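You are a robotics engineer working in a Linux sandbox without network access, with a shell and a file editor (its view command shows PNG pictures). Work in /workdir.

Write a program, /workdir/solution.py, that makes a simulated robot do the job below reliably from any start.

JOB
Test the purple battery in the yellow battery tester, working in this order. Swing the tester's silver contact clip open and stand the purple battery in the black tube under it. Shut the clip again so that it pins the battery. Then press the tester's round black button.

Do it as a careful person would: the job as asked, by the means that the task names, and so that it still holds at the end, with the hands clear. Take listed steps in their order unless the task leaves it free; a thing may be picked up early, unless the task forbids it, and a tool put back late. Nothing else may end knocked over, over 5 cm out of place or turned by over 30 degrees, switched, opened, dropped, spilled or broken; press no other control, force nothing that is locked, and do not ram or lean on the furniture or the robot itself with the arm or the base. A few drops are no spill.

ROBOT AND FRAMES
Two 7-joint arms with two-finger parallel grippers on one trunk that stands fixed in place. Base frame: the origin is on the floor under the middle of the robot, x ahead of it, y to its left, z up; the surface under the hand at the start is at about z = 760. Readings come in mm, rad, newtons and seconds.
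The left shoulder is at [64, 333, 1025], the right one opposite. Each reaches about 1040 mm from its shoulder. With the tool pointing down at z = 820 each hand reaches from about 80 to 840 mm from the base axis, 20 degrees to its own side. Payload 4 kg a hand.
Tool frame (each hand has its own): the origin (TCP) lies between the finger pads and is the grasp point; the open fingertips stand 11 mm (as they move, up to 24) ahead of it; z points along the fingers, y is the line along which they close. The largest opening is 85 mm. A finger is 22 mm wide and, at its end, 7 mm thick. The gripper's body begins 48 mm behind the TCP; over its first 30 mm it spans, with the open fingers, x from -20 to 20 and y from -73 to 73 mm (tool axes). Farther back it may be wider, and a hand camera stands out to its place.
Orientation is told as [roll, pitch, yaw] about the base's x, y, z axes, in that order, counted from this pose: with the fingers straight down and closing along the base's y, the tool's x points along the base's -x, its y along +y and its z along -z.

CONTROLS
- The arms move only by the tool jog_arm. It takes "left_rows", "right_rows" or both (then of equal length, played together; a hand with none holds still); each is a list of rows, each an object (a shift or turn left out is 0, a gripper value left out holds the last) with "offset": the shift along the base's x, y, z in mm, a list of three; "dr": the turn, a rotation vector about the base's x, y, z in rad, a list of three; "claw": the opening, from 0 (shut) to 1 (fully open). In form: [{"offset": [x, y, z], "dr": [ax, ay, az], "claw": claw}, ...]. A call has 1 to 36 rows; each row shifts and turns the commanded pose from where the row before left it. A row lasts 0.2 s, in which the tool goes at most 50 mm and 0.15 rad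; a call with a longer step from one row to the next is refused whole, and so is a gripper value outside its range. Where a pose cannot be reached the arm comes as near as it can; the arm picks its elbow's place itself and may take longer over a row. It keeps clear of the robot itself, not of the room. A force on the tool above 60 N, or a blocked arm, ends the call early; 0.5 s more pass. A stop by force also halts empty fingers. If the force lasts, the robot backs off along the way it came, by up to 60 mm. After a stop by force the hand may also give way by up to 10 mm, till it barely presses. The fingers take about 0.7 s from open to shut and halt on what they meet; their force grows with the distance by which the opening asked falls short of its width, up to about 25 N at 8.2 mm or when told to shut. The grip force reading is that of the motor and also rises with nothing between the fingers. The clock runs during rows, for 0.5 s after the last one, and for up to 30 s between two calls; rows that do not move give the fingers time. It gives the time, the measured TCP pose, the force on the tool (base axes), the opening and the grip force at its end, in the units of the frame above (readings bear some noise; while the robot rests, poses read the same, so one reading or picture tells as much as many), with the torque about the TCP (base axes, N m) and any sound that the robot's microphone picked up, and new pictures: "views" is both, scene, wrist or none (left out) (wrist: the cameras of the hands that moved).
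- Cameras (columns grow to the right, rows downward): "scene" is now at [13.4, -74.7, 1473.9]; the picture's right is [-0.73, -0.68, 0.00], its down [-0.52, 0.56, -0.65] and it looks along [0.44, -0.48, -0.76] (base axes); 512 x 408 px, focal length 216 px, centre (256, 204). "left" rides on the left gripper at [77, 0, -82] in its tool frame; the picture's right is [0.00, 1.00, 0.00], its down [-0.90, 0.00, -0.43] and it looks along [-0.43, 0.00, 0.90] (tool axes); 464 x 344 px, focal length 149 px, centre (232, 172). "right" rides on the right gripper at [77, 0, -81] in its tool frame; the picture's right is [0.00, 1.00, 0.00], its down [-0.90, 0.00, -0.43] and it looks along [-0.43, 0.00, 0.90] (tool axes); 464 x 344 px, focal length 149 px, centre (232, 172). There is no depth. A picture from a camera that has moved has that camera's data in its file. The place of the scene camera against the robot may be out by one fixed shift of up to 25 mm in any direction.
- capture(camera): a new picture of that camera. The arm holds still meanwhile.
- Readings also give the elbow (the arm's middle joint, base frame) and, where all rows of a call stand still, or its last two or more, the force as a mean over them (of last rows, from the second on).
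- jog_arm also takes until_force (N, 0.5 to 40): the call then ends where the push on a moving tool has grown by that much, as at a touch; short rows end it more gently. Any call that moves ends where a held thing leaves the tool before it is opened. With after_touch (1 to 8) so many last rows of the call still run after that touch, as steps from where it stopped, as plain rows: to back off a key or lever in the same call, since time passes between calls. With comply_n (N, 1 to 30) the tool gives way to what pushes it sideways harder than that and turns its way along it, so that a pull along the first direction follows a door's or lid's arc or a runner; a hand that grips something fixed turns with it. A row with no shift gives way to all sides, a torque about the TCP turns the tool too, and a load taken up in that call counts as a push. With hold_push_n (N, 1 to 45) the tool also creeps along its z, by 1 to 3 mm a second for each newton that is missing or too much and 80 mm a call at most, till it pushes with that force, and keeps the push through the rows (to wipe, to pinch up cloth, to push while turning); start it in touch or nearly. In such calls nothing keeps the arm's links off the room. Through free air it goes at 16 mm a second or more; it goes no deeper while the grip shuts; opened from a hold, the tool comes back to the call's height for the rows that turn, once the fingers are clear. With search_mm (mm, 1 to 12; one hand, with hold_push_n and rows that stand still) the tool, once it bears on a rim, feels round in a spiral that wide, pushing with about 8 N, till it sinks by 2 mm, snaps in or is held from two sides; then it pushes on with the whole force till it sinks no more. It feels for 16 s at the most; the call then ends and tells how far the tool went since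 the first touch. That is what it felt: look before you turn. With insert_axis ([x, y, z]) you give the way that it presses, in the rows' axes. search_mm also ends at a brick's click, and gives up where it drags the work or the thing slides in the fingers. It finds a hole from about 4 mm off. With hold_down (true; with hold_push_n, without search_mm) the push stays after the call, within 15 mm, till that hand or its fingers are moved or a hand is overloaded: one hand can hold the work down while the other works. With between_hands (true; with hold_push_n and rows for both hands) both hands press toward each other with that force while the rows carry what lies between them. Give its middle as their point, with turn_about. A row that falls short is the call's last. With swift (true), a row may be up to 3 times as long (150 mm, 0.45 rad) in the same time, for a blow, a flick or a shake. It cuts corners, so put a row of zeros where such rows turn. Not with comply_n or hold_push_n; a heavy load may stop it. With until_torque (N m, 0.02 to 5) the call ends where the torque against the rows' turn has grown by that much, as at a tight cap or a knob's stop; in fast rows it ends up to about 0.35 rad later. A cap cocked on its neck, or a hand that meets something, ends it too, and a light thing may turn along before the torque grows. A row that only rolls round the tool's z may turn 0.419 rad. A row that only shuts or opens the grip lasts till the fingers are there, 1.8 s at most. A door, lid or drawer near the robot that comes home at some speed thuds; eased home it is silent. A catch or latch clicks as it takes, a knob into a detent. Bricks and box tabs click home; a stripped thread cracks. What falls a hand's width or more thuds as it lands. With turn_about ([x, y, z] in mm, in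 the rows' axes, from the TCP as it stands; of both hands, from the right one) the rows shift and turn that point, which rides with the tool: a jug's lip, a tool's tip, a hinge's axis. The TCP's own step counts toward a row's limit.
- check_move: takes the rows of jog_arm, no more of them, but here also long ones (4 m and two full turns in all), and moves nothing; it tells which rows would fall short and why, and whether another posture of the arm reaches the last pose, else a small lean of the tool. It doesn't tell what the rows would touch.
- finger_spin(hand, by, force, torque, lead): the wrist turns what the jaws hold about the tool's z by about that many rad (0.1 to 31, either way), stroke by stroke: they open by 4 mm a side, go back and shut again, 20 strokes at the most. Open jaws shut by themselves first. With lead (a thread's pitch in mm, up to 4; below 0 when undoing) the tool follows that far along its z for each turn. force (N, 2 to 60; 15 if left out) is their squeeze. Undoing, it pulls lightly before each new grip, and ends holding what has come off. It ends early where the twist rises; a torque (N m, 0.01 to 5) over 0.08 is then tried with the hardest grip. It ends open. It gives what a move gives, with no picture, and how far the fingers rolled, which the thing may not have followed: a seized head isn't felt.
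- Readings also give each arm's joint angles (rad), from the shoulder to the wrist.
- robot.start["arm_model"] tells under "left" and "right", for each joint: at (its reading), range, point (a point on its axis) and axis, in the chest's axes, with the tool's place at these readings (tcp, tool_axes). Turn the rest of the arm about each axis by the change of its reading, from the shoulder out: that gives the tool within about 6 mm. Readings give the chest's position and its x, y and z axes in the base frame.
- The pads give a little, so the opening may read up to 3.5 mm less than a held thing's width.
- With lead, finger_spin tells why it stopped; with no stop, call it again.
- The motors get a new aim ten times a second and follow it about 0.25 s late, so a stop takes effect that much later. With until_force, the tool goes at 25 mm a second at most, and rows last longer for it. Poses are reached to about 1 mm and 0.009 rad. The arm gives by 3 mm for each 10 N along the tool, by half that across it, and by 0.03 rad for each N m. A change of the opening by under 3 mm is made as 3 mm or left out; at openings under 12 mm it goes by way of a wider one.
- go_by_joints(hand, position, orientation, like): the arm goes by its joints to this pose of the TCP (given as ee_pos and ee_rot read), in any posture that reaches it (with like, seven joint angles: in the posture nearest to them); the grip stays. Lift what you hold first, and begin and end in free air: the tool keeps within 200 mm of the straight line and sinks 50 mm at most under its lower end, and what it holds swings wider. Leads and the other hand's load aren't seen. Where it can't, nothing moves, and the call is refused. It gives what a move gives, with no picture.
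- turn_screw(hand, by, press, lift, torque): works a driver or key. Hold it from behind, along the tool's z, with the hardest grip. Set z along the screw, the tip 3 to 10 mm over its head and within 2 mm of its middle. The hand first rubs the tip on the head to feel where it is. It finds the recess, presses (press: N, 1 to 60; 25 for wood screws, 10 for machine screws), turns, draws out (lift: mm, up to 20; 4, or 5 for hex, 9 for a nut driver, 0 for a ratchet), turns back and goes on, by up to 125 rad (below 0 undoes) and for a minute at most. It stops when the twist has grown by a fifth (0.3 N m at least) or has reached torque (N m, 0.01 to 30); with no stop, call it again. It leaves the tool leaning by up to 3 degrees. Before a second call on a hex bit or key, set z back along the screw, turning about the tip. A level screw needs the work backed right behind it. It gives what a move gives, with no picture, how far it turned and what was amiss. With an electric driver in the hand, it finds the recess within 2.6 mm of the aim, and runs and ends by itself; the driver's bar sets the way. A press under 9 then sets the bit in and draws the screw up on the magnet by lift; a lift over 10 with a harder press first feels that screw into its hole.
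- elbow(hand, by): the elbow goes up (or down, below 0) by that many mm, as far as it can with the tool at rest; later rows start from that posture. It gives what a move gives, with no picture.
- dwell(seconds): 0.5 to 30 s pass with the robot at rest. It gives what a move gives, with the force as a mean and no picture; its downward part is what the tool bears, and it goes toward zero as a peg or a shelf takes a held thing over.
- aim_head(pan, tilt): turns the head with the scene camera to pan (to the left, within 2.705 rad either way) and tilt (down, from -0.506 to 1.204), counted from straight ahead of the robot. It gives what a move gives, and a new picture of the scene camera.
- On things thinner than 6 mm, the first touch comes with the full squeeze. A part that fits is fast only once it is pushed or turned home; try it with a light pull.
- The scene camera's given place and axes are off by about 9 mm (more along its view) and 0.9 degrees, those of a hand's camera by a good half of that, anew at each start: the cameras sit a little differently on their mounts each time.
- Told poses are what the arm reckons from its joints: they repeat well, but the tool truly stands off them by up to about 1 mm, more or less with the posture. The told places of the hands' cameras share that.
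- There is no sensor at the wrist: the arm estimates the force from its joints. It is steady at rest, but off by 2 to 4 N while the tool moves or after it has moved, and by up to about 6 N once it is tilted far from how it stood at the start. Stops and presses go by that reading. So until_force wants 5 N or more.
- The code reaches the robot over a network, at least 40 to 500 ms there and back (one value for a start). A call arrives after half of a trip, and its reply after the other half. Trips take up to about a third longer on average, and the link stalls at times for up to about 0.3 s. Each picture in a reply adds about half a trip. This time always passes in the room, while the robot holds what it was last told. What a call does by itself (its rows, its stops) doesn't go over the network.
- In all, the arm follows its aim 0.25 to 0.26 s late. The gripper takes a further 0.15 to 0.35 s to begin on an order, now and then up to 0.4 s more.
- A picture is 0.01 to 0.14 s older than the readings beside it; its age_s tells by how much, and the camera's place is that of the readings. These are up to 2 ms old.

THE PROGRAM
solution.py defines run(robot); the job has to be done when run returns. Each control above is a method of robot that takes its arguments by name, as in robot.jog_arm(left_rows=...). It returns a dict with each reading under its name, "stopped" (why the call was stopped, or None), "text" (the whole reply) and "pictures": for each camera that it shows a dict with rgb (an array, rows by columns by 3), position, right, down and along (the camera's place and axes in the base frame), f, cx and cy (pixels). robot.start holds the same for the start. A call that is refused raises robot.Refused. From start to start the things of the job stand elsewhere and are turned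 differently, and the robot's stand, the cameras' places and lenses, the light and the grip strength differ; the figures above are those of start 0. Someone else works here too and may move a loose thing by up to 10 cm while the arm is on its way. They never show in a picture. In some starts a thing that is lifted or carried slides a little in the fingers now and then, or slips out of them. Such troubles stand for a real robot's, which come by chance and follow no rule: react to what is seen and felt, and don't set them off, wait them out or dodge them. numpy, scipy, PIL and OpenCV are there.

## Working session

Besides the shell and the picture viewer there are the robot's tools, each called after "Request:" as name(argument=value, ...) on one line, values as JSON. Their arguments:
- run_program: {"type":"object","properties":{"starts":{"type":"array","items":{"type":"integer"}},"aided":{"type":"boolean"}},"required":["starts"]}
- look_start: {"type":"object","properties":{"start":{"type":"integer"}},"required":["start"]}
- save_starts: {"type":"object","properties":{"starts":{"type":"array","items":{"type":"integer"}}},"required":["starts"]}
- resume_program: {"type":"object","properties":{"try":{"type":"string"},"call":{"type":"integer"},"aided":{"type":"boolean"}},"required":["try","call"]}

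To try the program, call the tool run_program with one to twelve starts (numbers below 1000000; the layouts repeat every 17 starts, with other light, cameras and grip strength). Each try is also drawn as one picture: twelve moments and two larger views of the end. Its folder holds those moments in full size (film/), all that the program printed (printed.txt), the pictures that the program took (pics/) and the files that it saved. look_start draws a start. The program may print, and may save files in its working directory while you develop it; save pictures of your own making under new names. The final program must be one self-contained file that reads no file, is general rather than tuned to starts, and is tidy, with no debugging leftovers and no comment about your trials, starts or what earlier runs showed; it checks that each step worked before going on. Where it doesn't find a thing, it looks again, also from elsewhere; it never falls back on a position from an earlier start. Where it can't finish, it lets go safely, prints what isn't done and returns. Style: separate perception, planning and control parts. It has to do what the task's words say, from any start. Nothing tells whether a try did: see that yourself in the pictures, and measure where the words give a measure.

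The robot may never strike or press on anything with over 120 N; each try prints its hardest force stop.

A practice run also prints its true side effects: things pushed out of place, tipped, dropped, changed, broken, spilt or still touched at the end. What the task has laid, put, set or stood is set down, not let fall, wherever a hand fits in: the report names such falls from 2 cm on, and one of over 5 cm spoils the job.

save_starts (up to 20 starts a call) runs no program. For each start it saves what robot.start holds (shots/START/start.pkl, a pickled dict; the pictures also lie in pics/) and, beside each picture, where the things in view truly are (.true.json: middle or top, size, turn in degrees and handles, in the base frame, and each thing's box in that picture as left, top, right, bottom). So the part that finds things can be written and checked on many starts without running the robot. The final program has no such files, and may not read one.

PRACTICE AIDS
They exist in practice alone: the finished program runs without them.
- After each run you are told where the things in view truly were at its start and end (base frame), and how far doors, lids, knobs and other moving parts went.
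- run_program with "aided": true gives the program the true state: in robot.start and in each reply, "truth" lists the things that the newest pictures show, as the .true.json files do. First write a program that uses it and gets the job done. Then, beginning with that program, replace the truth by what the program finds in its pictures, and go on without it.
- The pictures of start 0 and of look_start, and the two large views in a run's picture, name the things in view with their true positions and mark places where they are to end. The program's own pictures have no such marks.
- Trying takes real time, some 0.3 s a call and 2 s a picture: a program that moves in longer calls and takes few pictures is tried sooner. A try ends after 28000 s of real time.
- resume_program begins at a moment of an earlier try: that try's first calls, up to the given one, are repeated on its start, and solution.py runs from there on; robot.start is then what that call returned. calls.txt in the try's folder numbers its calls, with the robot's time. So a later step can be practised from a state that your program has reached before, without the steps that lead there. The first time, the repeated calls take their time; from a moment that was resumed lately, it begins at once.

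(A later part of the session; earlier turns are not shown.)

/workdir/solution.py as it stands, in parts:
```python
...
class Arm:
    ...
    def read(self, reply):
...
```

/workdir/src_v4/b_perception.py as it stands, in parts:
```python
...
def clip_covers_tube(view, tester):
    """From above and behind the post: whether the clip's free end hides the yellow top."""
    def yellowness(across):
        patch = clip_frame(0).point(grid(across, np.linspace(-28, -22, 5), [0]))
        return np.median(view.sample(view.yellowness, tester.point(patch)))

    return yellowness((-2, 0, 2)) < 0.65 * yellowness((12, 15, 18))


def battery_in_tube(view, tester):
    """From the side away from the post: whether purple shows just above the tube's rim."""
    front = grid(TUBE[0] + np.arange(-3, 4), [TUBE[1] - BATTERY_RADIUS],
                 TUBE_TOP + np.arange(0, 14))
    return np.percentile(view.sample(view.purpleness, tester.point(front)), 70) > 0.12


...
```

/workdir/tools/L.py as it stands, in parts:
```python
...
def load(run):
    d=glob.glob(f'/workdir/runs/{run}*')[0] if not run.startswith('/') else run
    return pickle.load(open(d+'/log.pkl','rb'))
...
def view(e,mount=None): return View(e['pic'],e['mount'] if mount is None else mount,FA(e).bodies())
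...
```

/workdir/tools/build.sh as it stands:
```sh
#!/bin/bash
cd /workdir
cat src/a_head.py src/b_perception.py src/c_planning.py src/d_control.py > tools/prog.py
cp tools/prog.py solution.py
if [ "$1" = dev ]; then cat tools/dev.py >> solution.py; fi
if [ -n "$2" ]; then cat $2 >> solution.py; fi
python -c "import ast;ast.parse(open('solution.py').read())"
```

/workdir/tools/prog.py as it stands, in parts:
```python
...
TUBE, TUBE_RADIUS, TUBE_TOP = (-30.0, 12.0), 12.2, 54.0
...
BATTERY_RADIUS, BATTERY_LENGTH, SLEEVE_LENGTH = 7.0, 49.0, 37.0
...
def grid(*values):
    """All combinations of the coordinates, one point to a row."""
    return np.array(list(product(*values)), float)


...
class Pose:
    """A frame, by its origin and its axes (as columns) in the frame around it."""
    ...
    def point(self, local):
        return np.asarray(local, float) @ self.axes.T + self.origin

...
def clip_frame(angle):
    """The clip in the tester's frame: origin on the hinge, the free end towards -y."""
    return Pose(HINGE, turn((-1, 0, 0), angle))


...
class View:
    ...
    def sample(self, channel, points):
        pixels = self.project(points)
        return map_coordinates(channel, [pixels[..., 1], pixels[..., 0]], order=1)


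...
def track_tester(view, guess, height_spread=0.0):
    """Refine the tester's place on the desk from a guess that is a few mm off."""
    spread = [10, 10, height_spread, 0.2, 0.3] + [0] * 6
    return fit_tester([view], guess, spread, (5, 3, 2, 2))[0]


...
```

Request:
run_program(starts=[2049,3,14], aided=true)

```text
start 2049: the program ran to its end; ended at 218 s after 155 calls; force stops 0; side effects: none; picture: runs/025_start2049/film.png
truly, at the start (base frame, mm): rechargeable battery middle [474.0, -424.0, 785.0], turned -87.0 degrees; tester well top [515.0, -582.0, 790.0], turned -45.0 degrees; rechargeable battery middle [344.0, -626.0, 785.0], turned -45.0 degrees
truly, at the end (base frame, mm): tester contact clip middle [515.0, -583.0, 841.0], turned to 3.8 degrees (shut 0.0, open 100.0); rechargeable battery middle [516.0, -582.0, 815.0], turned -139.0 degrees; tester well top [516.0, -582.0, 790.0], turned -44.0 degrees; test button middle [550.0, -625.0, 791.0], slid to -0.0 (shut 0.0, open 2.0); battery tester middle [529.0, -611.0, 799.0], turned -44.0 degrees; play button middle [548.0, -760.0, 803.0], slid to -0.0 (shut 0.0, open 2.0); erase button middle [521.0, -787.0, 803.0], slid to -0.0 (shut 0.0, open 2.0); rechargeable battery middle [344.0, -626.0, 785.0], turned -45.0 degrees; answering machine middle [580.0, -763.0, 781.0], turned -135.0 degrees; coins drawer middle [681.0, -892.0, 1099.0], slid to 0.0 (shut 0.0, open 125.0); fuses drawer middle [775.0, -798.0, 1099.0], slid to 0.0 (shut 0.0, open 125.0); blunt pencil middle [667.0, -456.0, 764.0], turned -135.0 degrees; blunt pencil middle [680.0, -469.0, 764.0], turned -135.0 degrees; blunt pencil middle [654.0, -443.0, 764.0], turned -135.0 degrees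; blunt pencil middle [692.0, -481.0, 764.0], turned -135.0 degrees; buttons drawer middle [587.0, -986.0, 1099.0], slid to 0.0 (shut 0.0, open 125.0)
truly, parts that move: play button slides from 0 (shut) to 2 (open) mm: -0 at the start, -0 to -0 on the way, -0 at the end; erase button slides from 0 (shut) to 2 (open) mm: -0 at the start, -0 to -0 on the way, -0 at the end; stapler arm turns from 0 (shut) to 9 (open) degrees: -0 at the start, -0 to -0 on the way, -0 at the end; tester contact clip turns from 0 (shut) to 100 (open) degrees: -0 at the start, -0 to 100 on the way, 3.8 at the end; test button slides from 0 (shut) to 2 (open) mm: -0 at the start, -0 to 2.5 on the way, -0 at the end; shavings drawer slides from 0 (shut) to 50 (open) mm: 0 at the start, 0 to 0 on the way, 0 at the end; keys drawer slides from 0 (shut) to 125 (open) mm: 0 at the start, 0 to 0 on the way, 0 at the end; clips drawer slides from 0 (shut) to 125 (open) mm: 0 at the start, 0 to 0 on the way, 0 at the end
Next: open the clip.
INJECT tester [ 74. -67.   0.]
Setback: the tester was moved.
Next: open the clip.
Next: stand the battery in the tube.
INJECT battery [ 52. -17.   0.]
Setback: the battery is no longer seen where it was.
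Next: stand the battery in the tube.
INJECT tester at insert [-9.  0.  0.]
INJECT rim [ 3.8 -2.8  0. ]
Next: shut the clip.
INJECT tester [-17.  49.   0.]
Setback: the tester was moved.
Next: shut the clip.
Next: press the button.
INJECT tester [-16. -46.   0.]
Setback: the tester was moved.
Next: press the button.
Done: the battery is pinned and tested.

start 3: the program ran to its end; ended at 232 s after 161 calls; force stops 0; side effects: none; picture: runs/025_start3/film.png
truly, at the start (base frame, mm): tester contact clip middle [509.0, -524.0, 840.0], turned to -0.0 degrees (shut 0.0, open 100.0); rechargeable battery middle [448.0, -577.0, 785.0], turned 139.0 degrees; tester well top [510.0, -523.0, 790.0], turned -45.0 degrees; test button middle [544.0, -566.0, 791.0], slid to -0.0 (shut 0.0, open 2.0); rechargeable battery middle [339.0, -566.0, 785.0], turned -45.0 degrees; battery tester middle [523.0, -552.0, 799.0], turned -45.0 degrees; play button middle [548.0, -760.0, 803.0], slid to -0.0 (shut 0.0, open 2.0); erase button middle [521.0, -787.0, 803.0], slid to -0.0 (shut 0.0, open 2.0); stapler arm middle [242.0, -778.0, 801.0], turned to -0.0 degrees (shut 0.0, open 9.0); answering machine middle [580.0, -764.0, 781.0], turned -135.0 degrees; stapler middle [240.0, -778.0, 776.0], turned -25.0 degrees; coins drawer middle [681.0, -892.0, 1099.0], slid to 0.0 (shut 0.0, open 125.0); buttons drawer middle [587.0, -986.0, 1099.0], slid to 0.0 (shut 0.0, open 125.0); fuses drawer middle [775.0, -798.0, 1099.0], slid to 0.0 (shut 0.0, open 125.0); blunt pencil middle [654.0, -443.0, 764.0], turned -135.0 degrees; blunt pencil middle [667.0, -456.0, 764.0], turned -135.0 degrees
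truly, at the end (base frame, mm): tester contact clip middle [510.0, -525.0, 841.0], turned to 3.8 degrees (shut 0.0, open 100.0); rechargeable battery middle [511.0, -524.0, 815.0], turned 137.0 degrees; tester well top [511.0, -524.0, 790.0], turned -42.0 degrees; test button middle [547.0, -566.0, 791.0], slid to -0.0 (shut 0.0, open 2.0); battery tester middle [525.0, -553.0, 799.0], turned -42.0 degrees; rechargeable battery middle [339.0, -566.0, 785.0], turned -45.0 degrees; play button middle [548.0, -760.0, 803.0], slid to -0.0 (shut 0.0, open 2.0); erase button middle [521.0, -787.0, 803.0], slid to -0.0 (shut 0.0, open 2.0); answering machine middle [580.0, -764.0, 781.0], turned -135.0 degrees; blunt pencil middle [654.0, -443.0, 764.0], turned -135.0 degrees; blunt pencil middle [667.0, -456.0, 764.0], turned -135.0 degrees; blunt pencil middle [680.0, -469.0, 764.0], turned -135.0 degrees; blunt pencil middle [692.0, -482.0, 764.0], turned -135.0 degrees; fuses drawer middle [775.0, -798.0, 1099.0], slid to 0.0 (shut 0.0, open 125.0); coins drawer middle [681.0, -892.0, 1099.0], slid to 0.0 (shut 0.0, open 125.0); keys drawer middle [869.0, -704.0, 1099.0], slid to 0.0 (shut 0.0, open 125.0)
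truly, parts that move: tester contact clip turns from 0 (shut) to 100 (open) degrees: -0 at the start, -0 to 100 on the way, 3.8 at the end; test button slides from 0 (shut) to 2 (open) mm: -0 at the start, -0 to 2.5 on the way, -0 at the end; play button slides from 0 (shut) to 2 (open) mm: -0 at the start, -0 to -0 on the way, -0 at the end; erase button slides from 0 (shut) to 2 (open) mm: -0 at the start, -0 to -0 on the way, -0 at the end; stapler arm turns from 0 (shut) to 9 (open) degrees: -0 at the start, -0 to -0 on the way, -0 at the end; coins drawer slides from 0 (shut) to 125 (open) mm: 0 at the start, 0 to 0 on the way, 0 at the end; buttons drawer slides from 0 (shut) to 125 (open) mm: 0 at the start, 0 to 0 on the way, 0 at the end; fuses drawer slides from 0 (shut) to 125 (open) mm: 0 at the start, 0 to 0 on the way, 0 at the end
Next: open the clip.
INJECT tester [42. 25.  0.]
Setback: the tester was moved.
Next: open the clip.
Next: stand the battery in the tube.
INJECT battery [-32. -63.   0.]
Setback: the battery is no longer seen where it was.
Next: stand the battery in the tube.
INJECT tester at insert [-38. -75.   0.]
INJECT rim [-1.3 -4.5  0. ]
Next: shut the clip.
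INJECT tester [43. 90.  0.]
Setback: the tester was moved.
Next: shut the clip.
Next: press the button.
INJECT tester [20. 80.  0.]
Setback: the tester was moved.
Next: press the button.
Done: the battery is pinned and tested.

start 14: the program ran to its end; ended at 238 s after 172 calls; force stops 0; side effects: none; picture: runs/025_start14/film.png
truly, at the start (base frame, mm): tester contact clip middle [437.0, -507.0, 840.0], turned to -0.0 degrees (shut 0.0, open 100.0); rechargeable battery middle [339.0, -475.0, 785.0], turned 7.0 degrees; tester well top [438.0, -506.0, 790.0], turned -45.0 degrees; test button middle [472.0, -550.0, 791.0], slid to -0.0 (shut 0.0, open 2.0); battery tester middle [451.0, -536.0, 799.0], turned -45.0 degrees; rechargeable battery middle [267.0, -550.0, 785.0], turned -45.0 degrees; play button middle [548.0, -760.0, 803.0], slid to -0.0 (shut 0.0, open 2.0); blunt pencil middle [654.0, -443.0, 764.0], turned -135.0 degrees; blunt pencil middle [667.0, -456.0, 764.0], turned -135.0 degrees; erase button middle [521.0, -787.0, 803.0], slid to -0.0 (shut 0.0, open 2.0); blunt pencil middle [680.0, -469.0, 764.0], turned -135.0 degrees; blunt pencil middle [692.0, -482.0, 764.0], turned -135.0 degrees; answering machine middle [580.0, -764.0, 781.0], turned -135.0 degrees; fuses drawer middle [775.0, -798.0, 1099.0], slid to 0.0 (shut 0.0, open 125.0); coins drawer middle [681.0, -892.0, 1099.0], slid to 0.0 (shut 0.0, open 125.0); stapler arm middle [242.0, -778.0, 801.0], turned to -0.0 degrees (shut 0.0, open 9.0)
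truly, at the end (base frame, mm): tester contact clip middle [437.0, -507.0, 841.0], turned to 3.8 degrees (shut 0.0, open 100.0); rechargeable battery middle [438.0, -505.0, 815.0], turned -35.0 degrees; tester well top [438.0, -506.0, 790.0], turned -45.0 degrees; test button middle [472.0, -549.0, 791.0], slid to -0.0 (shut 0.0, open 2.0); battery tester middle [451.0, -535.0, 799.0], turned -45.0 degrees; rechargeable battery middle [267.0, -550.0, 785.0], turned -45.0 degrees; play button middle [548.0, -760.0, 803.0], slid to -0.0 (shut 0.0, open 2.0); erase button middle [521.0, -787.0, 803.0], slid to -0.0 (shut 0.0, open 2.0); answering machine middle [580.0, -764.0, 781.0], turned -135.0 degrees; blunt pencil middle [654.0, -443.0, 764.0], turned -135.0 degrees; blunt pencil middle [667.0, -456.0, 764.0], turned -135.0 degrees; blunt pencil middle [680.0, -469.0, 764.0], turned -135.0 degrees; blunt pencil middle [692.0, -482.0, 764.0], turned -135.0 degrees; coins drawer middle [681.0, -892.0, 1099.0], slid to 0.0 (shut 0.0, open 125.0); fuses drawer middle [775.0, -798.0, 1099.0], slid to 0.0 (shut 0.0, open 125.0)
truly, parts that move: tester contact clip turns from 0 (shut) to 100 (open) degrees: -0 at the start, -0 to 100 on the way, 3.8 at the end; test button slides from 0 (shut) to 2 (open) mm: -0 at the start, -0 to 2.5 on the way, -0 at the end; play button slides from 0 (shut) to 2 (open) mm: -0 at the start, -0 to -0 on the way, -0 at the end; erase button slides from 0 (shut) to 2 (open) mm: -0 at the start, -0 to -0 on the way, -0 at the end; fuses drawer slides from 0 (shut) to 125 (open) mm: 0 at the start, 0 to 0 on the way, 0 at the end; coins drawer slides from 0 (shut) to 125 (open) mm: 0 at the start, 0 to 0 on the way, 0 at the end; stapler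 arm turns from 0 (shut) to 9 (open) degrees: -0 at the start, -0 to -0 on the way, -0 at the end; shavings drawer slides from 0 (shut) to 50 (open) mm: 0 at the start, 0 to 0 on the way, 0 at the end
Next: open the clip.
INJECT tester [30.  2.  0.]
Setback: the tester was moved.
Next: open the clip.
Next: stand the battery in the tube.
INJECT battery [ 3. 11.  0.]
Setback: the battery is no longer seen where it was.
Next: stand the battery in the tube.
INJECT tester at insert [-29.  22.   0.]
INJECT rim [ 1.2 -5.3  0. ]
Next: shut the clip.
INJECT tester [-34. -32.   0.]
Setback: the tester is no longer where it was.
Next: shut the clip.
Next: press the button.
INJECT tester [-22.   6.   0.]
Setback: the tester was moved.
Next: press the button.
INJECT tester [-14.  15.   0.]
Setback: the tester was moved.
Next: press the button.
Done: the battery is pinned and tested.
```

```bash
cd /workdir && export OMP_NUM_THREADS=1 OPENBLAS_NUM_THREADS=1 && tools/build.sh && cat > tools/t13.py <<'EOF'
import sys;sys.path.insert(0,'/workdir/tools')
from L import *
def clipr(view,tester):
    def y(across):
        patch = clip_frame(0).point(grid(across, np.linspace(-28, -22, 5), [0]))
        return np.median(view.sample(view.yellowness, tester.point(patch)))
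    return y((-2,0,2))/y((12,15,18))
def tube(view,tester):
    front = grid(TUBE[0] + np.arange(-3, 4), [TUBE[1] - BATTERY_RADIUS], TUBE_TOP + np.arange(0, 14))
    return np.percentile(view.sample(view.purpleness, tester.point(front)), 70)
cases=[]
for d in sorted(sum((glob.glob(f'/workdir/runs/{a}*') for a in ('018','021','022')),[])):
    L,C=load(d); I=[e for e in L if e['tag'].startswith('inspect/look_at')]
    if len(I)==10: cases.append((d[-9:],I))
print(len(cases))
for gain in ((1,1,1),(1.08,1,0.85),(0.9,1,1.12)):
    R={k:[] for k in ('shut','open','in','out','sup')}
    for name,I in cases:
        for k,e in enumerate(I):
            e=dict(e,pic=dict(e['pic'],rgb=np.clip(e['pic']['rgb']*np.array(gain),0,255))); v=view(e); s=track_tester(v,Pose(*e['tester'])); R['sup'].append(s.support)
            if k%2==0: R['open' if k in(2,4) else 'shut'].append(clipr(v,s.pose))
            else: R['in' if k>4 else 'out'].append(tube(v,s.pose))
    print(gain,'clip shut max',np.sort(R['shut'])[-3:],'open min',np.sort(R['open'])[:3],'| in min',np.sort(R['in'])[:4],'out max',np.sort(R['out'])[-3:],'| sup',np.sort(R['sup'])[:3])
EOF
python tools/t13.py
```

```text
25
(1, 1, 1) clip shut max [0.35 0.35 0.37] open min [0.93 0.93 0.94] | in min [0.17 0.21 0.23 0.25] out max [0.01 0.01 0.02] | sup [0.85 0.85 0.87]
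(1.08, 1, 0.85) clip shut max [0.53 0.55 0.55] open min [0.94 0.95 0.95] | in min [0.17 0.18 0.18 0.19] out max [0.   0.   0.01] | sup [0.87 0.87 0.87]
(0.9, 1, 1.12) clip shut max [0.16 0.18 0.21] open min [0.86 0.9  0.91] | in min [0.1  0.14 0.15 0.16] out max [0.01 0.01 0.01] | sup [0.8  0.82 0.82]
```

```bash
cd /workdir && sed -i 's/< 0.65 \* yellowness/< 0.72 * yellowness/; s/tester.point(front)), 70) > 0.12/tester.point(front)), 70) > 0.07/' src/b_perception.py && tools/build.sh && rm -rf src_v5 && cp -r src src_v5 && awk 'length>100' solution.py; python - <<'EOF'
import ast,re
s=open('/workdir/solution.py').read(); t=ast.parse(s)
names=set()
for n in ast.walk(t):
    if isinstance(n,(ast.FunctionDef,ast.ClassDef)): names.add(n.name)
    if isinstance(n,ast.Name) and isinstance(n.ctx,ast.Store): names.add(n.id)
    if isinstance(n,ast.Attribute) and isinstance(n.ctx,ast.Store): names.add(n.attr)
    if isinstance(n,ast.alias): names.add(n.asname or n.name)
    if isinstance(n,ast.arg): names.add(n.arg)
print('used once:',[k for k in names if len(re.findall(r'\b'+re.escape(k)+r'\b',s))<2])
print(re.findall(r'.*(?:open\(|pickle|truth|TODO|debug|trial|start \d).*',s))
EOF
wc -l solution.py; grep -n "^#\|    #" solution.py | grep -v "====\|----"; diff -r src_v3 src | grep '^>' | cut -c1-110 | head -90
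```

```text
used once: ['__matmul__']
[]
1179 solution.py
20:# Shapes of the things and of the hand
26:# The tester's frame has its origin on the desk under the box, x from the tube towards
27:# the button and y towards the clip's post.
37:# A battery's own z runs from its flat foot to its cap; the purple sleeve starts at the foot.
165:# Perception
517:# Planning
527:# Heading and tilt of the hand, in the tester's frame, for looks at the tester.
756:# Control
762:# How much of a thing's outline a picture must bear out, to find it and to keep track of it.
> from itertools import cycle, product
> SHOULDER = np.array([64.0, -333.0, 1025.0])
>         self.brightness = self.rgb.max(axis=2) + 25
>         self.purpleness = (np.minimum(red, blue) - green) / self.brightness
>         self.red_over_green = red - green
>         self.battery_edges = cv2.GaussianBlur(blue - 0.8 * red, (0, 0), 0.6) + self.sleeve_edges
>     return yellowness((-2, 0, 2)) < 0.72 * yellowness((12, 15, 18))
>     return np.percentile(view.sample(view.purpleness, tester.point(front)), 70) > 0.07
> def sleeve_tints(view, battery, difference):
>     """A colour difference, as a share of the brightness, at points all over the sleeve."""
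>     sleeve = battery.point(grid((-3, 0, 3), (-3, 0, 3), np.linspace(4, 24, 6)))
>     return view.sample(difference / view.brightness, sleeve)
> 
> 
>     lacks_green = np.percentile(sleeve_tints(view, pose_at(x), view.sleeve_edges), 70) > 0.07
>     return Sighting(pose_at(x), np.average(support, weights=(3, 1)) * lacks_green)
>     """Search round a place for the battery, standing or lying on the desk or on the tester.
> 
>     A sleeve with too little red in it is that of a blue battery and does not count.
>     """
>     sightings = [track_battery(view, guess) for guess in guesses]
>     return best_of(sighting for sighting in sightings
>                    if np.median(sleeve_tints(view, sighting.pose, view.red_over_green)) > 0.13)
> SWEEP_RADIUS = 680.0
> def bearing_of(place):
>     return math.atan2(place[1] - SHOULDER[1], place[0] - SHOULDER[0])
> 
> 
> def twist_at(pose, wrist_zero):
>     """About where the wrist's last joint stands; its zero goes round with the arm."""
>     return wrapped(heading_of(pose.axes) - bearing_of(pose.origin) - wrist_zero)
> 
> 
> def route(start, goal, level, wrist_zero):
>     twists = [twist_at(pose, wrist_zero) for pose in (start, goal)]
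>     places = np.linspace(first.origin, last.origin, 4) + 20 * UP
>     turning = [Pose(place, stance(bearing_of(place) + wrist_zero + twist))
>                for place, twist in zip(places, np.linspace(*twists, 4))]
> def side_looks(front_twist):
>     """Two looks at the tester from sides far apart, both within the wrist's range."""
>     middle = FRONT + np.clip(front_twist + 0.25, -1.35, 1.35) - front_twist
>     return (middle - 1.2, 0.0), (middle + 1.2, 0.0)
> 
> 
> def lookouts(desk):
>     """High places from which the hand's camera sweeps the arm's reach, there and back."""
>     sweeps = ((1, (-45, -65, -25, -5)), (-1, (-25, -45, -65)))
>     return [viewpoint(SWEEP_RADIUS * level_direction(bearing) + UP * desk,
>                       stance(bearing + side * math.pi / 2), 340)
>             for side, bearings in sweeps for bearing in np.radians(bearings)]
>     wrist_zero: float
>         tool = battery @ grasp.tool
>         twist = twist_at(tool, self.wrist_zero)
>         outward = tool.axes[:, 2] @ level_direction(bearing_of(tool.origin))
>     def facings(self, battery, aside):
>         """A standing battery's frame turned all ways, the best one to grasp first.
> 
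>         Where there is a choice, it faces like the tester's front, turned aside by an angle.
>         """
>         front = turn(UP, aside) @ -self.tester.axes[:, 1]
> BATTERY_FOUND, BATTERY_FOLLOWED = 0.72, 0.38
>         self.wrist_zero = math.pi
>             self.wrist_zero = heading_of(axes) - bearing_of(self.tool.origin) - self.joints[6]
>         self.move(*route(self.aim, goal, level, self.wrist_zero), step=step)
>         rows = rows_along(self.aim, route(self.aim, goal, level, self.wrist_zero), 150, 0.5)
>         self.grasp_sides = cycle((0.0, 0.9, -0.9))
>         for pose in lookouts(self.desk):
>         """Look round till the tester shows clearly; failing that, take the best sighting."""
>         best = best_of([])
>             best = best_of([best, detect_tester(view, self.desk, 0 if self.calibrated else 10)])
>             if best.support > TESTER_FOUND:
>                 break
>         if best.support < TESTER_FOLLOWED:
>             raise Setback("the tester is not in sight")
>         self.tester = Pose(np.append(best.pose.origin[:2], self.desk), best.pose.axes)
>         views = [self.look_from(self.tester @ tester_viewpoint(*FRONT_LOOK))]
>         for look in (*side_looks(self.arm.joints[6]), OVERHEAD_LOOK):
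>             views.append(self.look_from(self.tester @ tester_viewpoint(*look)))
>         """Press till it clicks; the arm is springy, so each further stroke presses harder."""
>         for stroke in (19, 9, 7):
>             self.arm.push(stroke, 40, step=1.5)
>         """Feel that the battery is still held and, if it shows well, see how it now sits."""
>         if sighting.support > BATTERY_FOLLOWED:
>             self.grip = grip_on(self.arm.tool, sighting.pose)
>         view.blockers.append((self.arm.tool @ self.grip).point(battery_corners()))
>             touched = self.arm.push(TUBE_TOP + 14 - BOX_TOP, 7)
>         around = Surroundings(self.tester, clutter, self.arm.wrist_zero)
>             facings = around.facings(battery, next(self.grasp_sides))
>             self.take(self.first_in_reach(facings, UPRIGHT_GRASP), UPRIGHT_GRASP)
```

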